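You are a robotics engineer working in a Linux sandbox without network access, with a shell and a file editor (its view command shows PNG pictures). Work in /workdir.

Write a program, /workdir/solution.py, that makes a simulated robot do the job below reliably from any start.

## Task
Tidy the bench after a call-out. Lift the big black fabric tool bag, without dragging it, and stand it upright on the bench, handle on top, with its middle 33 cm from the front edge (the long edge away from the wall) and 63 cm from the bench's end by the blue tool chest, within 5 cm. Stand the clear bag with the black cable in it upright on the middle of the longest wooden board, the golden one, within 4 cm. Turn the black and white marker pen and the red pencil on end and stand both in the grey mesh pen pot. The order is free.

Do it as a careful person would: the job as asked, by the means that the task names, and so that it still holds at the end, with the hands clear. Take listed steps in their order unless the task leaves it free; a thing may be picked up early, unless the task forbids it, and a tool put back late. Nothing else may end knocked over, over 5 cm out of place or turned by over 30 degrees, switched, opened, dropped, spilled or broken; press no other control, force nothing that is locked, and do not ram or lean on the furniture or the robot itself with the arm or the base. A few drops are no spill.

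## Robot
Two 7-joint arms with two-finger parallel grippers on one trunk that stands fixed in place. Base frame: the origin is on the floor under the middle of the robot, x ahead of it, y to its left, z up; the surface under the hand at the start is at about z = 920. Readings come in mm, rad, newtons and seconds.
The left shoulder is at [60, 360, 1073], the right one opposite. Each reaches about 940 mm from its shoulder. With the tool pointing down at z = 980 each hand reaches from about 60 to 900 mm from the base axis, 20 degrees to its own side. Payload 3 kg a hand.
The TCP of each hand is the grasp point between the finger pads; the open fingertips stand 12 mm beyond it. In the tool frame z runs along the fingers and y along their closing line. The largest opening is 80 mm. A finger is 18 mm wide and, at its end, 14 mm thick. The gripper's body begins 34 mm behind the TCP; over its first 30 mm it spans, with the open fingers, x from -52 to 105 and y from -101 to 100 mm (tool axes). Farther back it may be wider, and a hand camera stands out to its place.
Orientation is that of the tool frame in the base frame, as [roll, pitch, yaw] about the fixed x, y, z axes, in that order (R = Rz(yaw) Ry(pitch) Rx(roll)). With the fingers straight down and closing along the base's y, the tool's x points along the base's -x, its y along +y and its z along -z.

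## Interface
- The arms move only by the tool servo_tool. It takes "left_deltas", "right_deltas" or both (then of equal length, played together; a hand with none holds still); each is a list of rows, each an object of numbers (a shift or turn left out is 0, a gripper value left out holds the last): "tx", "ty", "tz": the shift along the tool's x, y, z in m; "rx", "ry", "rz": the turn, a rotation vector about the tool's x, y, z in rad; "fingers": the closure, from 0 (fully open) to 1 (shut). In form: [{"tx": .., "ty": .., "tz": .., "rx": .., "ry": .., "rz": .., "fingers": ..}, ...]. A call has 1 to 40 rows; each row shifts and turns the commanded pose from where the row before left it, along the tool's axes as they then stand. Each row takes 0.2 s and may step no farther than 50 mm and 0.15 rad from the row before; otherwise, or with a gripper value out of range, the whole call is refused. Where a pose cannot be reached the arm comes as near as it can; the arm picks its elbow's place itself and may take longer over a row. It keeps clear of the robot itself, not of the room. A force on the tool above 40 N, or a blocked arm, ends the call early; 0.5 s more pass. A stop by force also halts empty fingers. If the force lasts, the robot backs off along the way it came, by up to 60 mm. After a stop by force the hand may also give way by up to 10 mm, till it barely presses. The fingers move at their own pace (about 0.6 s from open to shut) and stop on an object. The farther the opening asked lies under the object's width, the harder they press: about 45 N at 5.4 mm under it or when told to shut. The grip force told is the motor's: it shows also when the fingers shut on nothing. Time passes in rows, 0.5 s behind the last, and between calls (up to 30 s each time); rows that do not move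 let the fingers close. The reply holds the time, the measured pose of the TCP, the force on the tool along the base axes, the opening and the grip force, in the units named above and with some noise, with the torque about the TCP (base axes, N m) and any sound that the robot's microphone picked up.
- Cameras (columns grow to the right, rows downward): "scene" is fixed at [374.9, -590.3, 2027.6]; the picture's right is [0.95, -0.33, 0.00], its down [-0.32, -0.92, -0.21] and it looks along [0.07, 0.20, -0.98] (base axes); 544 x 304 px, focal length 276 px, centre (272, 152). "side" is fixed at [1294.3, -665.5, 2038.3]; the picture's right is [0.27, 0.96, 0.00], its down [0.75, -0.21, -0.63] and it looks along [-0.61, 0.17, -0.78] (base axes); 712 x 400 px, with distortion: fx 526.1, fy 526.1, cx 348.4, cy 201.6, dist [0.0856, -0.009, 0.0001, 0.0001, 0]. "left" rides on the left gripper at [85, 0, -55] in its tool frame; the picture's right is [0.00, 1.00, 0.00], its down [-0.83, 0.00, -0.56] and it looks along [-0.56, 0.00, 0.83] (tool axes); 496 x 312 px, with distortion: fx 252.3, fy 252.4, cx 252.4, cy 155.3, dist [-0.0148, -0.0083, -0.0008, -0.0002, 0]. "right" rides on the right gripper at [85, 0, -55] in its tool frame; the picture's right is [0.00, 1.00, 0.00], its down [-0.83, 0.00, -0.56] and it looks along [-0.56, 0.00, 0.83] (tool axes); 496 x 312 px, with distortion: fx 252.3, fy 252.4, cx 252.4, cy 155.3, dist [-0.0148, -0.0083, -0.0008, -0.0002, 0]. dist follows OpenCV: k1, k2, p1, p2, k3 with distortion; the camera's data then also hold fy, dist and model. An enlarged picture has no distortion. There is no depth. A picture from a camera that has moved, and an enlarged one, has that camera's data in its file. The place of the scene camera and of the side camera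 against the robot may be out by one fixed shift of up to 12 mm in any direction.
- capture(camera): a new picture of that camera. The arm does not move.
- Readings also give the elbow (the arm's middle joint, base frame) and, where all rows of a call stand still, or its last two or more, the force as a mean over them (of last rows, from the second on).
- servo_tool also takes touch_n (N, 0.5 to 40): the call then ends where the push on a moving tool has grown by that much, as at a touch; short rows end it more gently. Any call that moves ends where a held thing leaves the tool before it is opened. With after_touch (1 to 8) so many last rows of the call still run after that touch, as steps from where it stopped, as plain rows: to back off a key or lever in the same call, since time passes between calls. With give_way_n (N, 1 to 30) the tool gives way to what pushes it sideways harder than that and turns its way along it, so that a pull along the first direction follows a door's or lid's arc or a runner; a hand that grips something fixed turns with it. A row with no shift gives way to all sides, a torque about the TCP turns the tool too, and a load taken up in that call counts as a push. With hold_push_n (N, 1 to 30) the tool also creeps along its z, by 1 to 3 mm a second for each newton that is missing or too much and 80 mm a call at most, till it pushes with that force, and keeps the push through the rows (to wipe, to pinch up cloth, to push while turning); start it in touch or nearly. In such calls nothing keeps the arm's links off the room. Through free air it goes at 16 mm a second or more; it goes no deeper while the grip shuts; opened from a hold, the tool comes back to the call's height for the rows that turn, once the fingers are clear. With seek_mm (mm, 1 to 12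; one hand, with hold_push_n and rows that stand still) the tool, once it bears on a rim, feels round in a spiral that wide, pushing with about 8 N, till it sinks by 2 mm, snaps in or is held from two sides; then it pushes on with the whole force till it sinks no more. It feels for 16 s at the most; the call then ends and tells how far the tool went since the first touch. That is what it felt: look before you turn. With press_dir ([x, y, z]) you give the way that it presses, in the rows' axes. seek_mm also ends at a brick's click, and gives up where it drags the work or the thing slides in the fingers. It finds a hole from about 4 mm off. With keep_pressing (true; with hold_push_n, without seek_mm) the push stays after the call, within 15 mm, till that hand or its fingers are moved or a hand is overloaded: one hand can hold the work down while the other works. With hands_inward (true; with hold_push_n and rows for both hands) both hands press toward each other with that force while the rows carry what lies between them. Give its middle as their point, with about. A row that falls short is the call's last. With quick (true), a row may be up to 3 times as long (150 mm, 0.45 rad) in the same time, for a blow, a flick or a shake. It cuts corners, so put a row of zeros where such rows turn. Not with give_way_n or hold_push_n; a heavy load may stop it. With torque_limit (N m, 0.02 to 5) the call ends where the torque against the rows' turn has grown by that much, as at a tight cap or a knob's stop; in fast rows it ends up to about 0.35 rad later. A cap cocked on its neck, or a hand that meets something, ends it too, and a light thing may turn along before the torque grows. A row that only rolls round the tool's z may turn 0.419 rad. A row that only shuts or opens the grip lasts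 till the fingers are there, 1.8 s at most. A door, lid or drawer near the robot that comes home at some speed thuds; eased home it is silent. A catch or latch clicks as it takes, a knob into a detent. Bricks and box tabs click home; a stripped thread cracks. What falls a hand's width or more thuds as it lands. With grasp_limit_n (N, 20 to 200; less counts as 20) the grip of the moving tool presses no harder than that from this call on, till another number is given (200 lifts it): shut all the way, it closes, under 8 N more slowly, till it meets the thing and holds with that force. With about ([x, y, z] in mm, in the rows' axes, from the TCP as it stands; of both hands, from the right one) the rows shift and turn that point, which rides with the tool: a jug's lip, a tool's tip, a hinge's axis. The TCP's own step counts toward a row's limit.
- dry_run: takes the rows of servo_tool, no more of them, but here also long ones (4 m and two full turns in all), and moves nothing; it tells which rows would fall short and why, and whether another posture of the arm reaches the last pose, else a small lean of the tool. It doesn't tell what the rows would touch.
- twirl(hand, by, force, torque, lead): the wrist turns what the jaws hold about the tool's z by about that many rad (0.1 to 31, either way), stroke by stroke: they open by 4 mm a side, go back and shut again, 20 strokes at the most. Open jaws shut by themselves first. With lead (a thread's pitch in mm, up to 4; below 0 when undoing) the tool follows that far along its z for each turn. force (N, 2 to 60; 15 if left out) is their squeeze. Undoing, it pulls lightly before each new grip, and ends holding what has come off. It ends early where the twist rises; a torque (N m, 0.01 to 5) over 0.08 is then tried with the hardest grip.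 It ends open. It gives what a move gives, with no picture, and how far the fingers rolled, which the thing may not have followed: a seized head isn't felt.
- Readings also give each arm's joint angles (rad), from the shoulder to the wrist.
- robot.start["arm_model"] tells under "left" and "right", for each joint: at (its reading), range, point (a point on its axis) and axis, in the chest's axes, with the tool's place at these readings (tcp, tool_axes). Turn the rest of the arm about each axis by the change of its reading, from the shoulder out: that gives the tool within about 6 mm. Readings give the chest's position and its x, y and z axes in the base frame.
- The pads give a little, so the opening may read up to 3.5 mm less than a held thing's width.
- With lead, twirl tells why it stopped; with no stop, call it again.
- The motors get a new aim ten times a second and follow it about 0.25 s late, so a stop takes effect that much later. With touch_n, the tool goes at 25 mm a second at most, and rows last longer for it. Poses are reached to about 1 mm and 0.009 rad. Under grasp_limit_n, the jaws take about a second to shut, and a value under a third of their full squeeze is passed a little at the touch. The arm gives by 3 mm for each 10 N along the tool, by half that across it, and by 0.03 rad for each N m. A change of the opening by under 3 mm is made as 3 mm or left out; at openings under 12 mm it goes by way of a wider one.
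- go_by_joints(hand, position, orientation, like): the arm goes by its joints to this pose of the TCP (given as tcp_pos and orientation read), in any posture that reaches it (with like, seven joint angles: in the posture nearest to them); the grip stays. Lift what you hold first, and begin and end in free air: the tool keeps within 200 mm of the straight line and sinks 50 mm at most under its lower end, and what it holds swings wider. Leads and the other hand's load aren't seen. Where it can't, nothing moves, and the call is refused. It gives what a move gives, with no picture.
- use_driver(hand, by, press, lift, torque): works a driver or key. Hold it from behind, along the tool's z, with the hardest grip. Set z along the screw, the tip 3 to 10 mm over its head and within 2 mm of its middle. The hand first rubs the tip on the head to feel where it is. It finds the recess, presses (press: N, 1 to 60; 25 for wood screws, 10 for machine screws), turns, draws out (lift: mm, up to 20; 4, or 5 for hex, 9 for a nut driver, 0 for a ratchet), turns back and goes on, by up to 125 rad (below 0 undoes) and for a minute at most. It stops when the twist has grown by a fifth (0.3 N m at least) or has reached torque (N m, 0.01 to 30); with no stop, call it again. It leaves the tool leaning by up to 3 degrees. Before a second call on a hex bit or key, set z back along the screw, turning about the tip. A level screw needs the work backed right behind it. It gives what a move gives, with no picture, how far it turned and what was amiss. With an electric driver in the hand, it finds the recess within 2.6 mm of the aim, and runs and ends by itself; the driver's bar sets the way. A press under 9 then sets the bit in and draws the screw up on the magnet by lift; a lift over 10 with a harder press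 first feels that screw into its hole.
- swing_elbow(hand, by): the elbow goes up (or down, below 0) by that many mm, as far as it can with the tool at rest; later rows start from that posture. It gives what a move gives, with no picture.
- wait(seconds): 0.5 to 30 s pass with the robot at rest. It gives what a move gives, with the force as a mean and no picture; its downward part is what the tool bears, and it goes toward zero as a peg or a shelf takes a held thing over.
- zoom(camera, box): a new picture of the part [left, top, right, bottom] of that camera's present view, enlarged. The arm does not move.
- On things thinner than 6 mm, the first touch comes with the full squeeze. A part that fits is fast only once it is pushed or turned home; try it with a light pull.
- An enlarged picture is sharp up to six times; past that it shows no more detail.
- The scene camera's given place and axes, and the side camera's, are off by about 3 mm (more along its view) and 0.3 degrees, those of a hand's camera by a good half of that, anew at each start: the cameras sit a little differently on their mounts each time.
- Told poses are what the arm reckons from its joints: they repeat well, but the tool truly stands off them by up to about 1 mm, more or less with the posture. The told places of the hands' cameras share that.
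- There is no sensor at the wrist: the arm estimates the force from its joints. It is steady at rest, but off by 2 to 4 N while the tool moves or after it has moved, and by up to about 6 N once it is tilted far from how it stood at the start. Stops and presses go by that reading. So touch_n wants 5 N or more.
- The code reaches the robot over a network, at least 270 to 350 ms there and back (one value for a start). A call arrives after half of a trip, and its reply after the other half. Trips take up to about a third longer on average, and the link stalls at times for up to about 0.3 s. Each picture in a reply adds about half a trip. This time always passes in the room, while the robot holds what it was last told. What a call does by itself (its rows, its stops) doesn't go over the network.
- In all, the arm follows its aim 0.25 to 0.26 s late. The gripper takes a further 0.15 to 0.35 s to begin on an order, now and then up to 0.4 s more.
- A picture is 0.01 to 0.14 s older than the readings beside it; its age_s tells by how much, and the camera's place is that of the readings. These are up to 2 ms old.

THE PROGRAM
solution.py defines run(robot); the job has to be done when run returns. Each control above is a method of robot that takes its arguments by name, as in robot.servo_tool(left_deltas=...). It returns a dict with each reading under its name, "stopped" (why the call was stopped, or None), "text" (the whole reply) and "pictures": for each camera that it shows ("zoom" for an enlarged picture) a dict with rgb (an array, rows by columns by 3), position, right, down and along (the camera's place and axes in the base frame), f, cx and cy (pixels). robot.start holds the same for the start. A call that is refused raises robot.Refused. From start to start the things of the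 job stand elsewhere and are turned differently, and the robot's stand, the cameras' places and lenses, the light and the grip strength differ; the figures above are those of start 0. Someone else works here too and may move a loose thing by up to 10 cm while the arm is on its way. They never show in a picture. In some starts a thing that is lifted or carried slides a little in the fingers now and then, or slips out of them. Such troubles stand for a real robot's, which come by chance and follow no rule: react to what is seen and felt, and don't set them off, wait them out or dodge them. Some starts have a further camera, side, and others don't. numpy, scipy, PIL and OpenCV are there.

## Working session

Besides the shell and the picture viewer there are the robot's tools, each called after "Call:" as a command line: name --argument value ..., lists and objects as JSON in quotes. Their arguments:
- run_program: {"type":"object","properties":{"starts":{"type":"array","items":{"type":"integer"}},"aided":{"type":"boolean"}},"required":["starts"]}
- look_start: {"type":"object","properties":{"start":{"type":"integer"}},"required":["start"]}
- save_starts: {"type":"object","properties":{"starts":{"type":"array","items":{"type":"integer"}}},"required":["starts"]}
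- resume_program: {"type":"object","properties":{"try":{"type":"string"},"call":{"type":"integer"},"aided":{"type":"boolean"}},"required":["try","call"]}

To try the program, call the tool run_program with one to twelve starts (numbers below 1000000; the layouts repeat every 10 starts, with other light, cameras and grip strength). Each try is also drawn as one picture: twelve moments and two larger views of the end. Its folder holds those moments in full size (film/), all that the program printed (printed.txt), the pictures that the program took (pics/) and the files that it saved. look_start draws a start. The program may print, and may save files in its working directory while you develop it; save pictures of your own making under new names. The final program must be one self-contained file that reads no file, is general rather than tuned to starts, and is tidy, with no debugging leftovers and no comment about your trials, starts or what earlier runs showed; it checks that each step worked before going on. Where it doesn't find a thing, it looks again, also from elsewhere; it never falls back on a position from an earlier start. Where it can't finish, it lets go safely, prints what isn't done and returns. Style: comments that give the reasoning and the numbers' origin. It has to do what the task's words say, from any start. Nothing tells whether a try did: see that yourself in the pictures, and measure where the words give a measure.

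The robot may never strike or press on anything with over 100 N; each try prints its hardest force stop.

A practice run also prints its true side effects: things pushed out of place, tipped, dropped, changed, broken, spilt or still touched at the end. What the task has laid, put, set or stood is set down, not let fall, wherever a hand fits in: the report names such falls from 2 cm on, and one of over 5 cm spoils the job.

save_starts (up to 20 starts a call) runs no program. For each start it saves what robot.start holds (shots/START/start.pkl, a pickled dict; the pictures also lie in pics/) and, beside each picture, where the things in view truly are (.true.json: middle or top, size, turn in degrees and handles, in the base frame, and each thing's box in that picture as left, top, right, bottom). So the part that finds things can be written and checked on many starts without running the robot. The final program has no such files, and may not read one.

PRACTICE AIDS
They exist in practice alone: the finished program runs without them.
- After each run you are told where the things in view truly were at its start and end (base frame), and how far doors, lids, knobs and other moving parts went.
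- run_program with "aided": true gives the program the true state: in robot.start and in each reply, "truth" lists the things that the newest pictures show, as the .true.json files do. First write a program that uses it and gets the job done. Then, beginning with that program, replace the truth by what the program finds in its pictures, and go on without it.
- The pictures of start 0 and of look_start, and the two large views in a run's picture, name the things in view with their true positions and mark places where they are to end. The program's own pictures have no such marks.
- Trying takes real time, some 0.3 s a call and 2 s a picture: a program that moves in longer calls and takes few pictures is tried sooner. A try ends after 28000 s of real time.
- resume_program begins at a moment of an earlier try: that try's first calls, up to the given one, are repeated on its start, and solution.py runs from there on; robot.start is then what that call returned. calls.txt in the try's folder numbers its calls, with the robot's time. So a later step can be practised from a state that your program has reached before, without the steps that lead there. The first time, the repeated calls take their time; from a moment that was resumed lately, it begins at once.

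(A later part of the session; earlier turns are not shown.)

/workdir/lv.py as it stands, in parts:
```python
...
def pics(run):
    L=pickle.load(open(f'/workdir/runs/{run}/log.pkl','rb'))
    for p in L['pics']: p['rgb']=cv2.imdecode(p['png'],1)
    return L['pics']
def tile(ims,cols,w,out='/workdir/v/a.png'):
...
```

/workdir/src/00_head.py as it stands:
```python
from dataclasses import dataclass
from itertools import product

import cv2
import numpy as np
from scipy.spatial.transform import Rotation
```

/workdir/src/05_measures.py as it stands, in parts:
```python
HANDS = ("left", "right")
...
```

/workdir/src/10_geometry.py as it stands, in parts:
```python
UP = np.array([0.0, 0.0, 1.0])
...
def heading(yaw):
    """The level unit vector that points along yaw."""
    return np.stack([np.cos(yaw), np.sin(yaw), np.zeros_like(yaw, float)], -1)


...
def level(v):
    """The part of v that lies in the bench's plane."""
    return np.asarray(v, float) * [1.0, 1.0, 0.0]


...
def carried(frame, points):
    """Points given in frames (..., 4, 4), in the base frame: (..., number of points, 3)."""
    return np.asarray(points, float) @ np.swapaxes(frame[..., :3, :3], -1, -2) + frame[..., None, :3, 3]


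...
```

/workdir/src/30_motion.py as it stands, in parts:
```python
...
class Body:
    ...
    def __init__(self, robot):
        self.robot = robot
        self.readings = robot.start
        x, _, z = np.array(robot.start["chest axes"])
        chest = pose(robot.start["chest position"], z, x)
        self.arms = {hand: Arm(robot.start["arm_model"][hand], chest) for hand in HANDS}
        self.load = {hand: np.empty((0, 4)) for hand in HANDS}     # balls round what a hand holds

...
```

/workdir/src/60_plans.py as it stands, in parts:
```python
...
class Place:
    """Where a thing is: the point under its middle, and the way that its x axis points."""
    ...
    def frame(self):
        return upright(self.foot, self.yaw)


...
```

View /workdir/v/a.png

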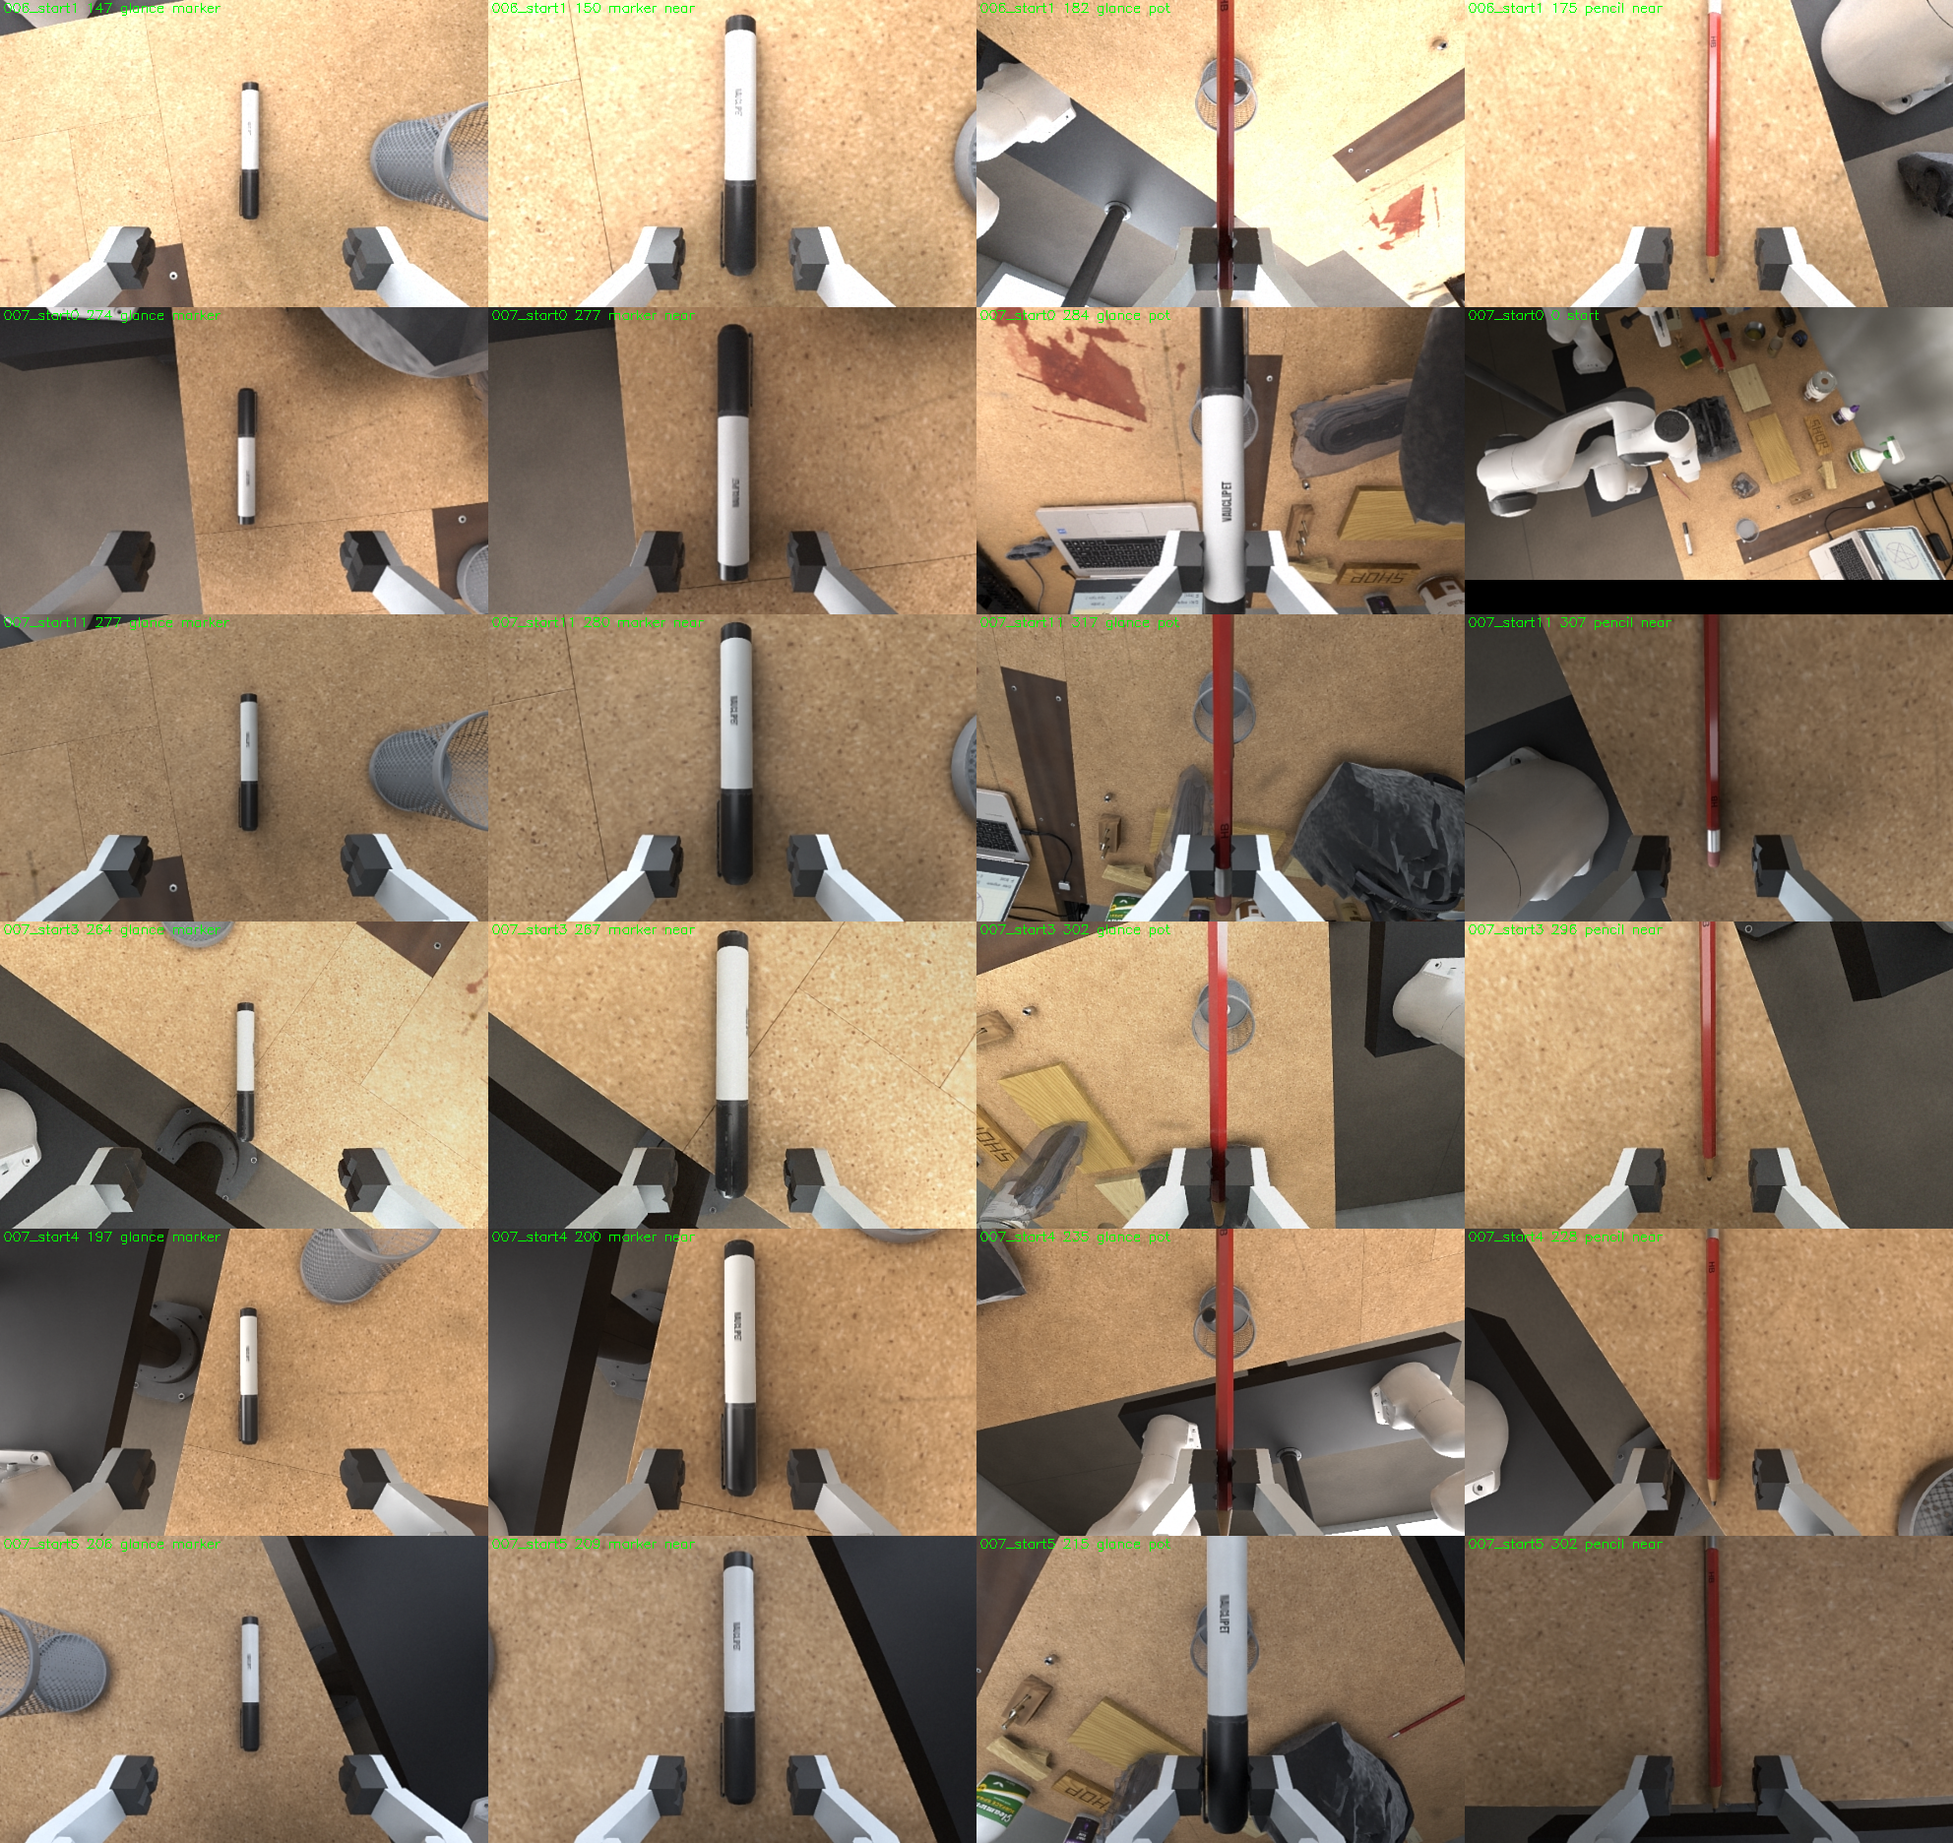

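```bash
cd /workdir && cat > src/40_pictures.py <<'E'
class View:
    """A picture with its camera, turned into maps of the colours that tell the things from the bench.

    The maps are logarithms of ratios, so a step in them does not depend on exposure or colour cast.
    What is hidden or outside the picture reads NaN.
    """

    def __init__(self, picture, opening=None):
        self.position = np.array(picture["position"], float)
        self.axes = np.array([picture[name] for name in ("right", "down", "along")], float)
        self.focus = np.array([picture["f"], picture.get("fy", picture["f"])], float)
        self.centre = np.array([picture["cx"], picture["cy"]], float) - 0.5
        self.distortion = picture.get("dist") or (0, 0)
        self.on_hand = opening is not None
        red, green, blue = cv2.split(cv2.GaussianBlur(np.asarray(picture["rgb"], np.float32), (0, 0), 0.7))
        # Wood is much redder than blue; black, grey and white things and the floor are not.
        wood = np.maximum(red - 0.7 * blue, 0)
        self.maps = {"grey": -np.log(wood / max(np.percentile(wood, 92), 40) + 0.25)}
        red, green, blue = (np.log(channel + 15) for channel in (red, green, blue))
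        self.maps.update(red=red - green, gold=2 * green - red - blue, white=blue, black=-green)
        self.hidden = np.zeros(red.shape, np.uint8)
        if self.on_hand:
            # The fingers reach up to 0.28 focal lengths under the middle; their pads are 105 mm away.
            rows, columns = np.indices(red.shape)
            self.hidden[(rows > self.centre[1] + 0.28 * self.focus[1])
                        & (np.abs(columns - self.centre[0]) > (opening / 2 - 4) / 105 * self.focus[0])] = 1

    def project(self, points):
        """The pixels of points (..., 3), and their depths."""
        local = (np.asarray(points, float) - self.position) @ self.axes.T
        depth = np.maximum(local[..., 2], 20.0)
        ray = local[..., :2] / depth[..., None]
        square = np.minimum((ray ** 2).sum(-1, keepdims=True), 2.0)
        ray = ray * (1 + self.distortion[0] * square + self.distortion[1] * square ** 2)
        return (ray * self.focus + self.centre).astype(np.float32), depth

    def read(self, colour, pixels):
        """A map's values at pixels (rows, columns, 2)."""
        values = np.where(self.hidden, np.float32(np.nan), self.maps[colour])
        return cv2.remap(values, pixels.astype(np.float32), None, cv2.INTER_LINEAR, borderValue=np.nan)

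    def without(self, point_sets):
        """This view with all that is behind the convex hulls of these sets of points hidden."""
        view = copy(self)
        view.hidden = self.hidden.copy()
        for points in point_sets:
            pixels, depth = self.project(points)
            if depth.min() > 20:
                cv2.fillConvexPoly(view.hidden, cv2.convexHull(pixels.round().astype(np.int32)), 1)
        return view


def outline(pixels, count):
    """Evenly spaced points on the convex hulls of sets of pixels (sets, pixels, 2), and the outward normals."""
    sets = np.arange(len(pixels))[:, None]
    ways = heading(np.linspace(0, 2 * np.pi, 41))[:, :2].astype(np.float32)
    corners = pixels[sets, np.argmax(ways @ np.swapaxes(pixels, 1, 2), 2)]
    sides = np.diff(corners, axis=1)
    lengths = np.linalg.norm(sides, axis=2) + 1e-4
    ends = np.cumsum(lengths, 1)
    runs = ends[:, -1:] * ((np.arange(count, dtype=np.float32) + 0.5) / count)
    side = (runs[:, :, None] > ends[:, None, :-1]).sum(2)
    tangents = sides[sets, side] / lengths[sets, side, None]
    points = corners[sets, side + 1] - tangents * (ends[sets, side] - runs)[..., None]
    return points, tangents[..., ::-1] * np.float32([1, -1])


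@dataclass
class Part:
    """A convex piece of a thing, which stands out from what is round it by a step in a colour map."""
    corners: np.ndarray
    colour: str
    step: float
    depth: float = 12.0     # it may be probed this far in from its outline


def agreement(parts, frames, views, band, count=48):
    """How much of the parts' outlines the views show, -1 to 1, for a thing at each of these frames.

    The colours are compared up to band mm to each side of an outline: a wide band finds a thing
    from afar, a narrow one places it exactly. What no view sees counts neither for nor against.
    """
    total, seen = np.zeros((2, len(frames)))
    for part in parts:
        corners = carried(frames, part.corners)
        for view in views:
            pixels, depths = view.project(corners)
            inside = (np.abs(pixels - view.centre) < view.centre).all(2).any(1) & (depths.min(1) > 20)
            if not inside.any():
                continue
            points, normals = outline(pixels[inside], count)
            scale = (view.focus[0] / depths[inside].mean(1))[:, None, None]     # pixels to the mm
            inward, outward = (normals * np.maximum(reach * scale, 1.5) for reach in (min(band, part.depth), band))
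            steps = sum(view.read(part.colour, points - share * inward) - view.read(part.colour, points + share * outward)
                        for share in (0.35, 1.0)) / 2
            weight = np.minimum(scale[:, 0, 0], 1.0) / (count * len(parts))
            total[inside] += weight * np.nansum(np.tanh(steps / part.step), 1)
            seen[inside] += weight * np.isfinite(steps).sum(1)
    return total / (seen + 0.1)
E
sed -i 's/^from dataclasses import dataclass/from copy import copy\nfrom dataclasses import dataclass/' src/00_head.py
cat > ds.py <<'E'
"""dev dataset helpers"""
import pickle,glob,numpy as np,cv2,time,sys
exec(''.join(open(f).read()+'\n\n' for f in sorted(glob.glob('/workdir/src/*.py'))))
from lv import pics,tile
RUNS=['006_start1','007_start0','007_start11','007_start2','007_start3','007_start4','007_start5']
def view(p):
    d=dict(p['meta'],rgb=p['rgb']); v=View(d,p['readings'][p['camera']+'_width'] if p['camera'] in HANDS else None); v.p=p; return v
def tplace(p,n):
    t=p['truth'][n]; return Place(np.array(t['centre'][:2]+[float(t['foot_top_z'][0]) if n=='pouch' else 920.]),np.radians(t['yaw']))
def draw(v,parts,frame,im=None,col=(0,255,0),s=1):
    im=cv2.resize(v.p['rgb'],None,fx=s,fy=s,interpolation=cv2.INTER_CUBIC) if im is None else im
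    for part in parts:
        px,_=v.project(carried(frame,part.corners)); cv2.polylines(im,[cv2.convexHull(((px+.5)*s-.5).round().astype(np.int32))],True,col,1)
    return im
E
python - <<'E'
from ds import *
P=pics('007_start3'); P2=pics('006_start1')
ims=[]
for p in [P[0]]+[q for q in P if q['call'] in(11,13,176)]+[q for q in P2 if q['call'] in (127,182)]:
    v=view(p)
    ims.append((p['rgb'],p['tag']))
    for k,lo,hi in (('grey',-0.4,1.4),('red',-0.1,1),('gold',-0.2,0.5)):
        m=np.where(v.hidden,lo,v.maps[k]); ims.append((np.clip((m-lo)/(hi-lo)*255,0,255).astype(np.uint8),k))
tile(ims,4,496)
E
```

```text
Traceback (most recent call last):
  File "<stdin>", line 5, in <module>
  File "/workdir/ds.py", line 7, in view
    d=dict(p['meta'],rgb=p['rgb']); v=View(d,p['readings'][p['camera']+'_width'] if p['camera'] in HANDS else None); v.p=p; return v
                                      ~~~~^^^^^^^^^^^^^^^^^^^^^^^^^^^^^^^^^^^^^^^^^^^^^^^^^^^^^^^^^^^^^^^^^^^^^^^^^
  File "<string>", line 451, in __init__
ValueError: The truth value of an array with more than one element is ambiguous. Use a.any() or a.all()
```

View /workdir/v/a.png

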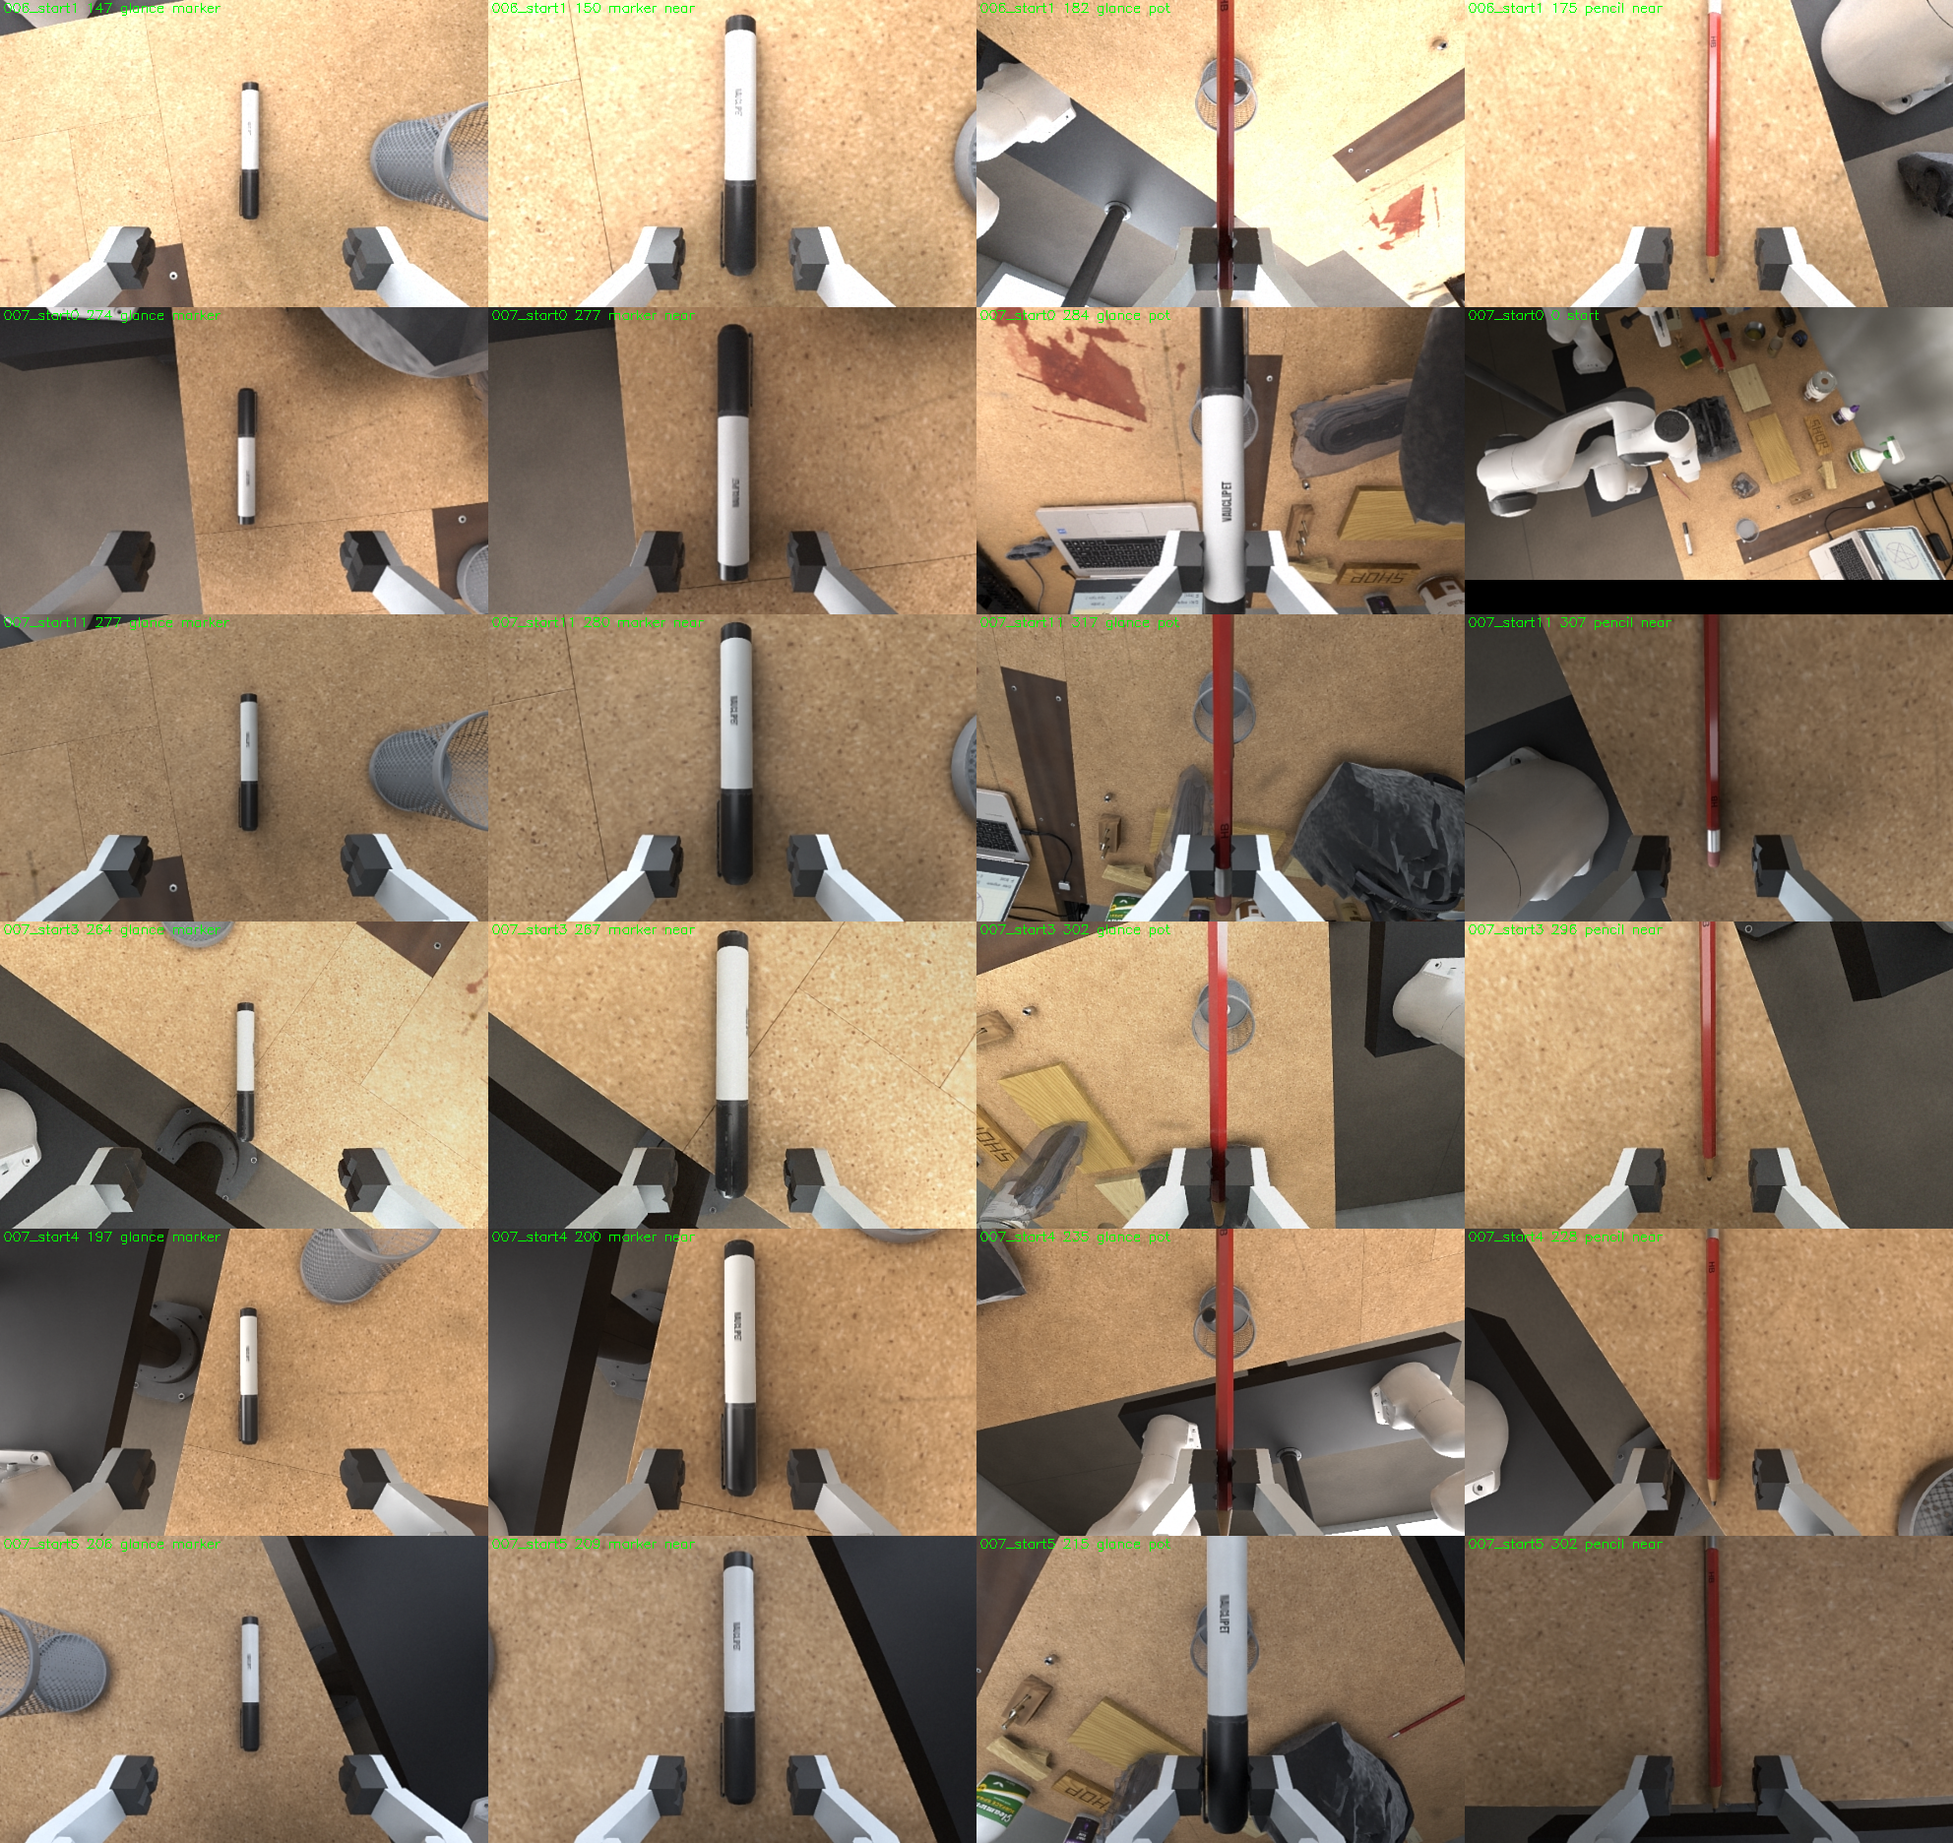

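```bash
cd /workdir && python - <<'E'
s=open('src/40_pictures.py').read()
s=s.replace('''picture.get("dist") or (0, 0)''','''(0, 0) if picture.get("dist") is None else picture["dist"]''')
open('src/40_pictures.py','w').write(s)
E
python - <<'E'
from ds import *
P=pics('007_start3'); P2=pics('006_start1')
ims=[]
for p in [q for q in P if q['call'] in(3,11,13,176)]+[q for q in P2 if q['call'] in (127,)]:
    v=view(p)
    ims.append((p['rgb'],p['tag']))
    for k,lo,hi in (('grey',-0.4,1.4),('red',-0.1,1),('gold',-0.2,0.5)):
        m=np.where(v.hidden,lo,v.maps[k]); ims.append((np.clip((m-lo)/(hi-lo)*255,0,255).astype(np.uint8),k))
tile(ims,4,400)
E
```

```text
(no output)
```

View /workdir/v/a.png

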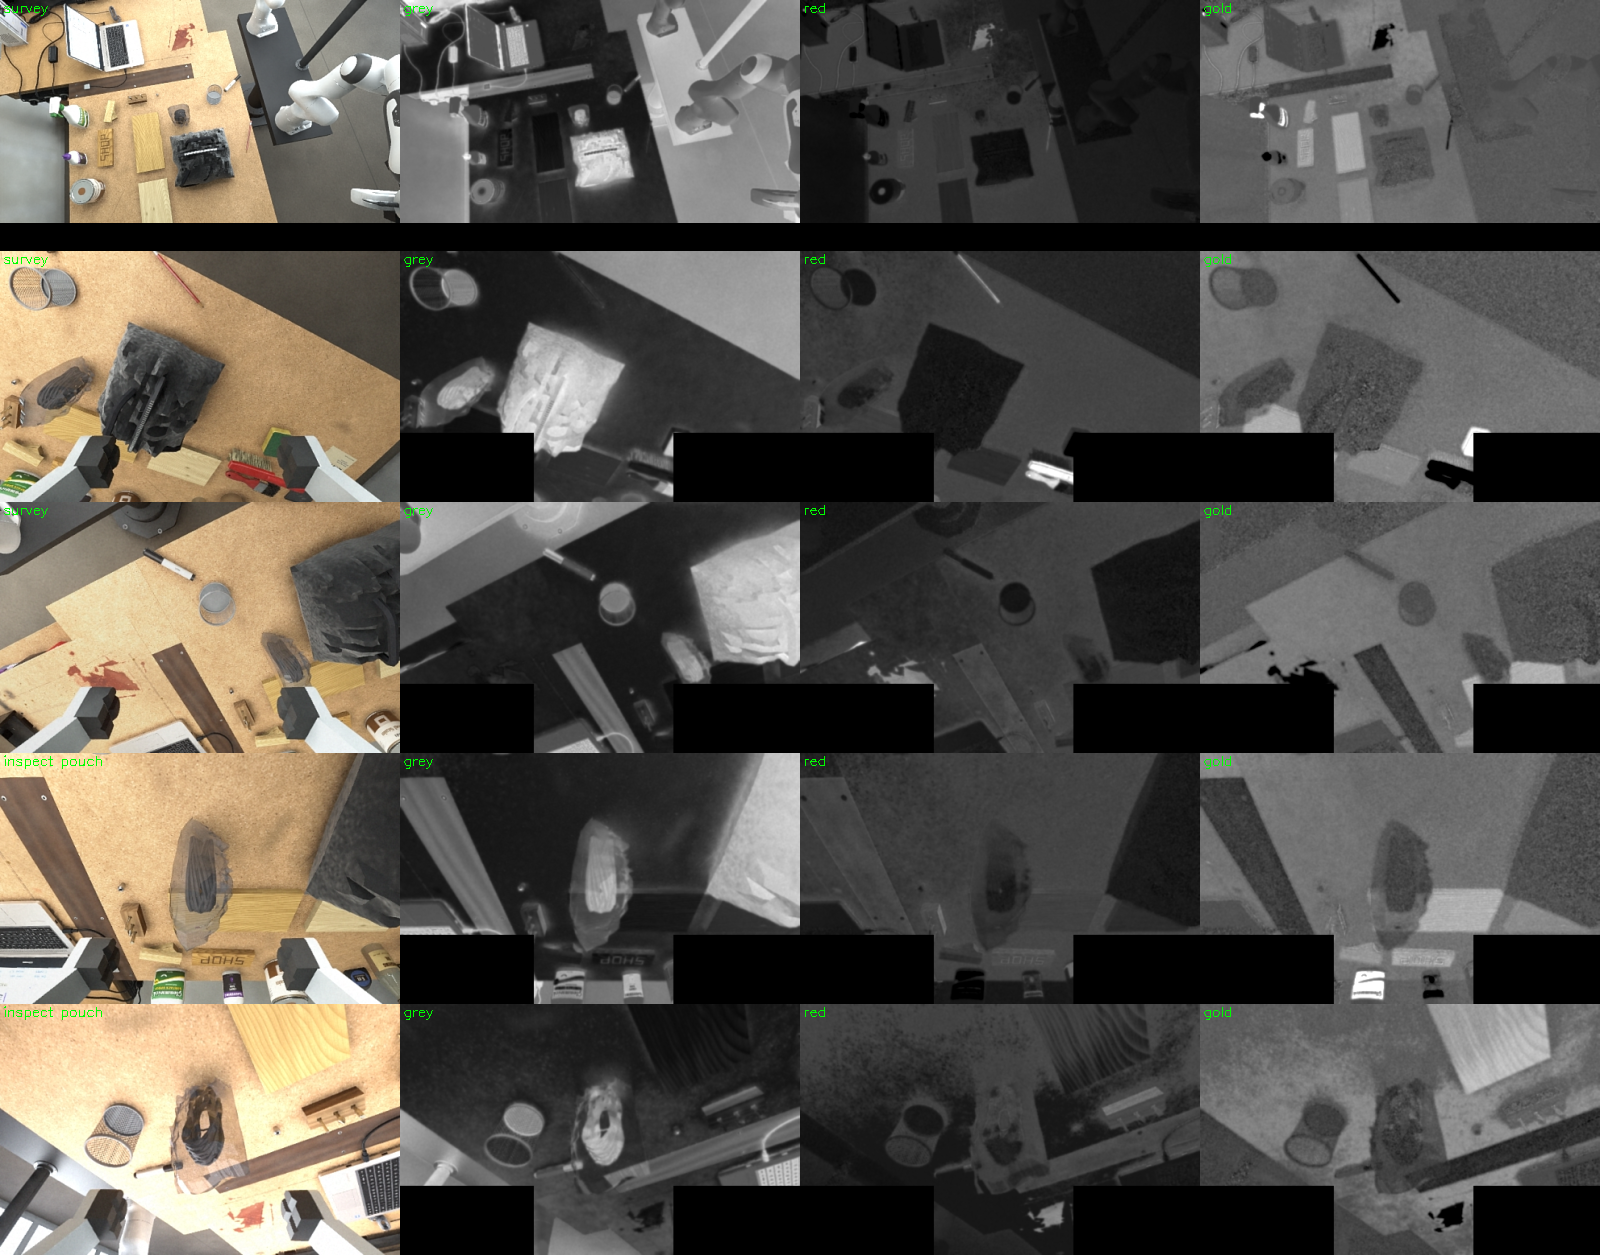

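```bash
cd /workdir && python - <<'E'
s=open('src/40_pictures.py').read()
old=s[s.index("        red, green, blue = cv2.split"):s.index("        self.hidden = np.zeros")]
new='''        red, green, blue = cv2.split(cv2.GaussianBlur(np.asarray(picture["rgb"], np.float32), (0, 0), 0.7))
        # Wood is much redder than blue; black, grey and white things and the floor are not.
        wood = np.maximum(red - 0.7 * blue, 0)
        grey = -np.log(wood / max(np.percentile(wood, 92), 40) + 0.25)
        red, green, blue = (np.log(channel + 15) for channel in (red, green, blue))
        # Film and mesh take the yellow out of the wood behind them, even where that is overexposed.
        gold = 2 * green - red - blue
        self.maps = dict(grey=grey, gold=gold, veil=grey - 2 * gold, red=red - green - gold, white=blue, black=-green)
'''
s=s.replace(old,new)
open('src/40_pictures.py','w').write(s)
E
cat > fitshape.py <<'E'
from ds import *
def sections(rows,bevel=0.0):
    pts=[]
    for z,x0,x1,y0,y1 in rows:
        if not bevel: pts+=[(x,y,z) for x in (x0,x1) for y in (y0,y1)]
        else:
            for a in np.radians(np.arange(22.5,360,45)): pts.append(((x0+x1)/2+(x1-x0)/2*np.cos(a)/0.924,(y0+y1)/2+(y1-y0)/2*np.sin(a)/0.924,z))
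    return np.array(pts,float)
def data(name,tags,maxd=800):
    D=[]
    for run in RUNS:
        seen=set()
        for p in pics(run):
            if p['camera'] not in HANDS or name not in p['truth'] or not any(t in p['tag'] for t in tags): continue
            T=p['truth']
            if T[name]['tilt']>1 or T['bag']['tilt']>1 or T[name]['foot_top_z'][0]>940: continue
            v=view(p); pl=tplace(p,name); px,d=v.project(pl.foot+60*UP)
            key=(tuple(np.round(v.position/10)),tuple(np.round(pl.foot/10)))
            if key in seen: continue
            seen.add(key)
            if 50<d<maxd and (np.abs(px-v.centre)<v.centre*1.1).all(): D.append((v,pl))
    return D
def tune(D,rows,make,band,steps=(8,4,2)):
    rows=np.array(rows,float)
    f=lambda r: np.mean([agreement(make(r),pl.frame[None],[v],band,96)[0] for v,pl in D])
    best=f(rows); print('start',len(D),best)
    for st in steps:
        for it in range(3):
            ch=False
            for i in np.ndindex(rows.shape):
                for sg in (1,-1):
                    r=rows.copy(); r[i]+=sg*st; s=f(r)
                    if s>best+3e-4: best,rows,ch=s,r,True; break
            if not ch: break
        print(st,round(best,3),rows.astype(int).tolist(),flush=True)
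    return rows
if __name__=='__main__':
    if sys.argv[1]=='bag':
        D=data('bag',('survey','inspect bag','glance bag'))
        tune(D,[(8,-135,135,-128,128),(150,-110,110,-100,100),(205,-95,95,-65,70),(243,-42,42,55,66)],lambda r:[Part(sections(r),'grey',0.6)],6)
    else:
        D=data('pouch',('survey','pouch near','inspect pouch','glance pouch','pouch left'),600)
        tune(D,[(3,-40,40,-15,25),(60,-48,48,-38,35),(150,-52,52,-35,35),(198,-50,50,18,26)],lambda r:[Part(sections(r),'veil',0.4)],4)
        tune(D,[(8,-18,18,-15,15),(40,-28,28,-20,20),(135,-28,28,-20,20),(162,-15,15,-15,15)],lambda r:[Part(sections(r),'grey',0.4)],4)
E
(python fitshape.py bag > v/bag.txt 2>&1 &); timeout 550 python fitshape.py pouch; cat v/bag.txt
```

```text
start 60 0.22879114703114165
8 0.349 [[-5, -40, 32, -15, 25], [76, -40, 40, -30, 35], [158, -28, 36, -35, 35], [198, -50, 42, 2, 26]]
4 0.373 [[3, -36, 32, -19, 29], [80, -40, 40, -30, 35], [158, -24, 32, -35, 39], [198, -46, 38, 2, 26]]
2 0.376 [[5, -36, 32, -19, 29], [80, -40, 42, -30, 35], [156, -24, 32, -35, 39], [198, -46, 38, 0, 26]]
start 60 0.3187991450769999
8 0.348 [[0, -10, 18, -15, 15], [40, -20, 20, -20, 20], [135, -28, 28, -20, 20], [162, -15, 15, -15, 15]]
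4 0.359 [[4, -10, 18, -19, 11], [36, -24, 20, -20, 20], [135, -24, 28, -20, 16], [162, -15, 15, -15, 19]]
2 0.359 [[4, -10, 18, -19, 13], [36, -24, 20, -20, 20], [135, -24, 28, -20, 16], [162, -15, 15, -15, 19]]
start 143 0.21645622335518735
8 0.326 [[16, -135, 127, -120, 136], [150, -102, 110, -92, 100], [189, -79, 79, -49, 62], [235, -42, 42, 55, 66]]
4 0.342 [[24, -135, 131, -120, 132], [146, -102, 110, -92, 104], [193, -75, 79, -45, 62], [239, -42, 42, 63, 62]]
```

```bash
cd /workdir && cat v/bag.txt; cat > t10.py <<'E'
from fitshape import *
bag=[Part(sections([[24,-135,131,-120,132],[146,-102,110,-92,104],[193,-75,79,-45,62],[239,-42,42,63,62]]),'grey',0.6)]
pouch=[Part(sections([[5,-36,32,-19,29],[80,-40,42,-30,35],[156,-24,32,-35,39],[198,-46,38,0,26]]),'veil',0.4),Part(sections([[4,-10,18,-19,13],[36,-24,20,-20,20],[135,-24,28,-20,16],[162,-15,15,-15,19]]),'grey',0.4)]
ims=[]
for run in ('006_start1','007_start4'):
    P=pics(run)
    for p in [p for p in P if p['tag']=='inspect bag'][:3]+[p for p in P if p['tag']=='glance bag'][:1]:
        ims.append((draw(view(p),bag,tplace(p,'bag').frame),''))
    for p in [p for p in P if p['tag']=='inspect pouch'][:2]+[p for p in P if p['tag']=='glance pouch'][:1]+[p for p in P if p['tag']=='pouch near'][:1]:
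        ims.append((draw(view(p),pouch,tplace(p,'pouch').frame),''))
tile(ims,4,440)
E
python t10.py
```

```text
start 143 0.21645622335518735
8 0.326 [[16, -135, 127, -120, 136], [150, -102, 110, -92, 100], [189, -79, 79, -49, 62], [235, -42, 42, 55, 66]]
4 0.342 [[24, -135, 131, -120, 132], [146, -102, 110, -92, 104], [193, -75, 79, -45, 62], [239, -42, 42, 63, 62]]
2 0.345 [[26, -135, 131, -122, 132], [148, -102, 110, -92, 104], [193, -75, 79, -45, 62], [239, -44, 42, 63, 62]]
```

View /workdir/v/a.png

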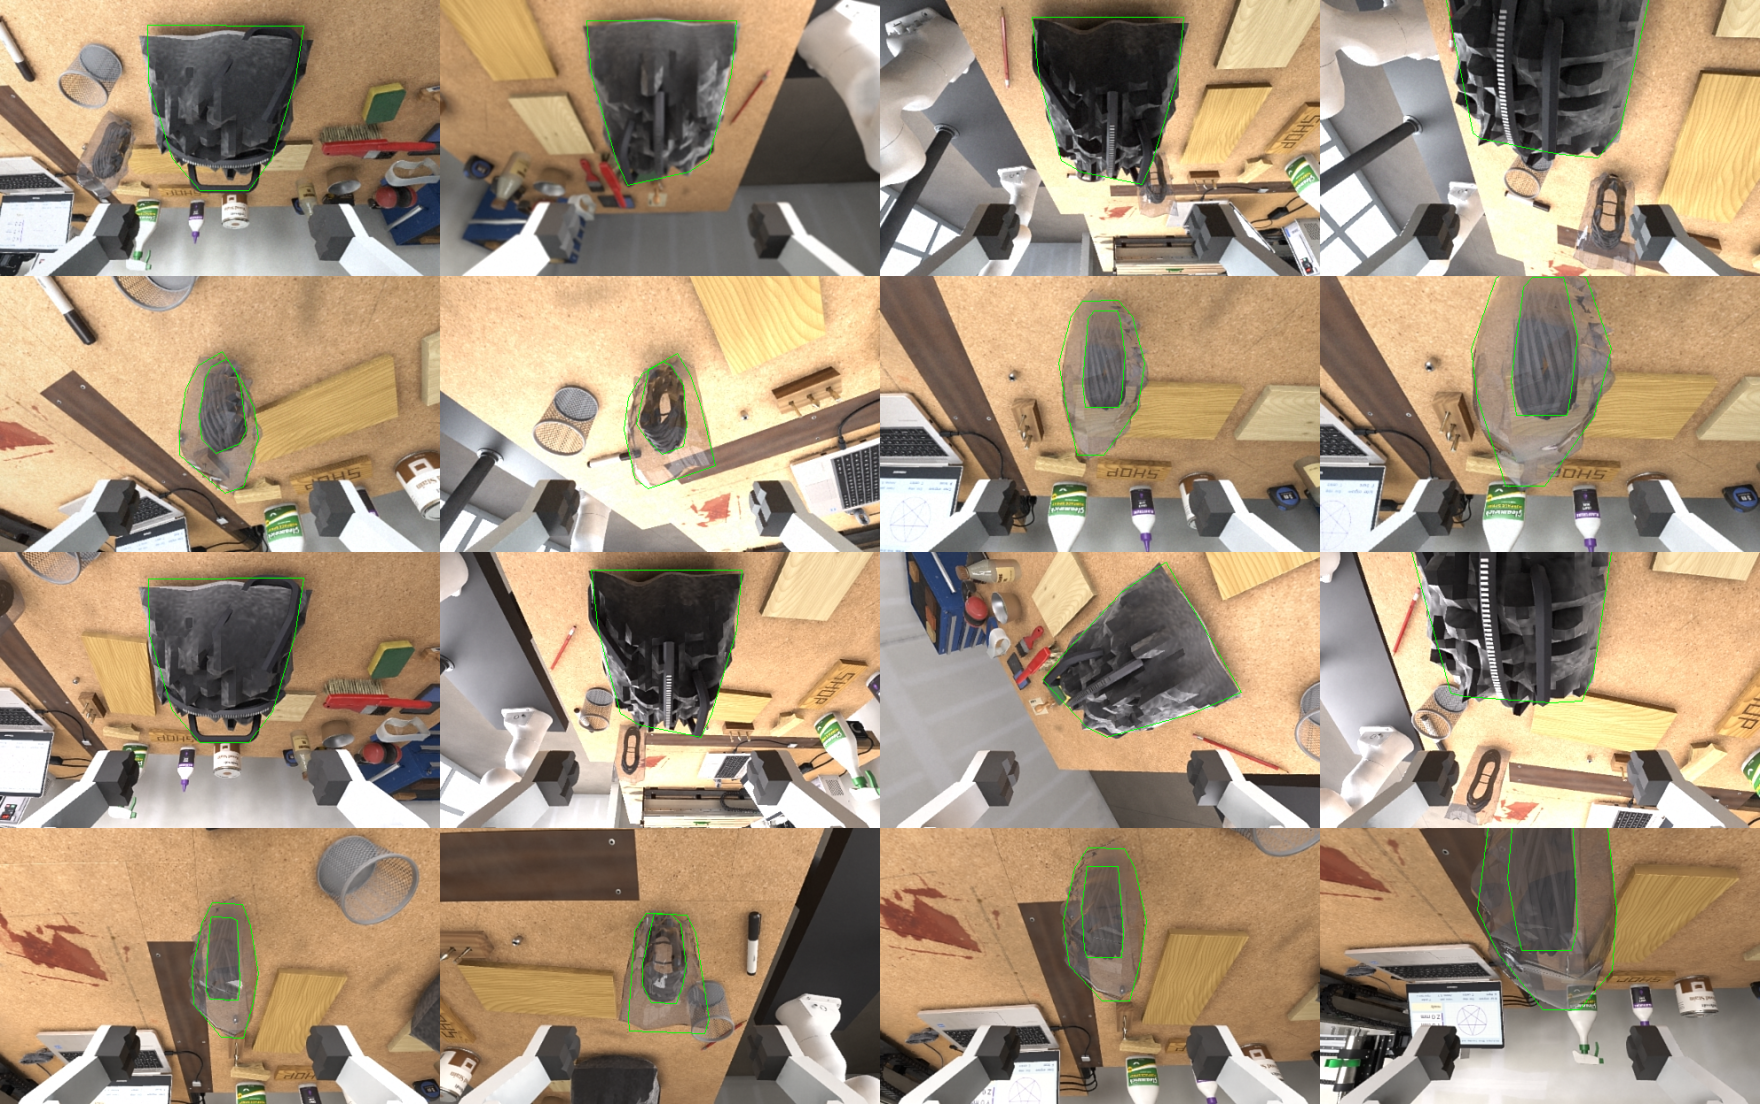

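```bash
cd /workdir && cat > t11.py <<'E'
from ds import *
from geo import plane
P=pics('007_start3'); p=[q for q in P if q['camera']=='side' and q['tag']=='survey'][0]; v=view(p)
b=p['truth']['bench wing top']; ex=heading(np.radians(b['yaw']+90)); ey=np.cross(UP,ex); o=level(b['top'])
for u,w in ((1445,380),(1585,432),(1330,420)):
    px=np.array([(u-1200)*712/600,(w-377)*712/600]); r=np.append((px-v.centre)/v.focus,1); r[:2]/=1+v.distortion[0]*(r[:2]**2).sum(); d=r@v.axes; X=v.position-d*v.position[2]/d[2]
    print(round((X-o)@ex),round((X-o)@ey))
ims=[]
for run,c in (('006_start1',25),('007_start2',29),('007_start0',10)):
    p=[q for q in pics(run) if q['call']==c][0]; v=view(p); im=p['rgb'].copy()
    b=p['truth']['bench wing top']; ex=heading(np.radians(b['yaw']+90)); ey=np.cross(UP,ex); o=np.array(b['top'])
    for x in range(-485,490,97):
        px,d=v.project(o+x*ex+630*ey); cv2.circle(im,tuple(px.round().astype(int).tolist()),2,(0,255,0),-1)
    print(run,[round((v.position-o)@e) for e in (ex,ey,UP)],{k:(round((np.array(t['centre'])-o)@ex),round((np.array(t['centre'])-o)@ey),t.get('size'),t.get('foot_top_z')) for k,t in p['truth'].items() if 'centre' in t and (np.array(t['centre'])-o)@ey>380})
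    ims.append((im,run))
tile(ims,3,560)
E
python t11.py
```

```text
-3171 2060
-1242 2136
-3297 591
006_start1 [-237, -424, 415] {}
007_start2 [-228, -472, 414] {}
007_start0 [-525, 843, 529] {}
```

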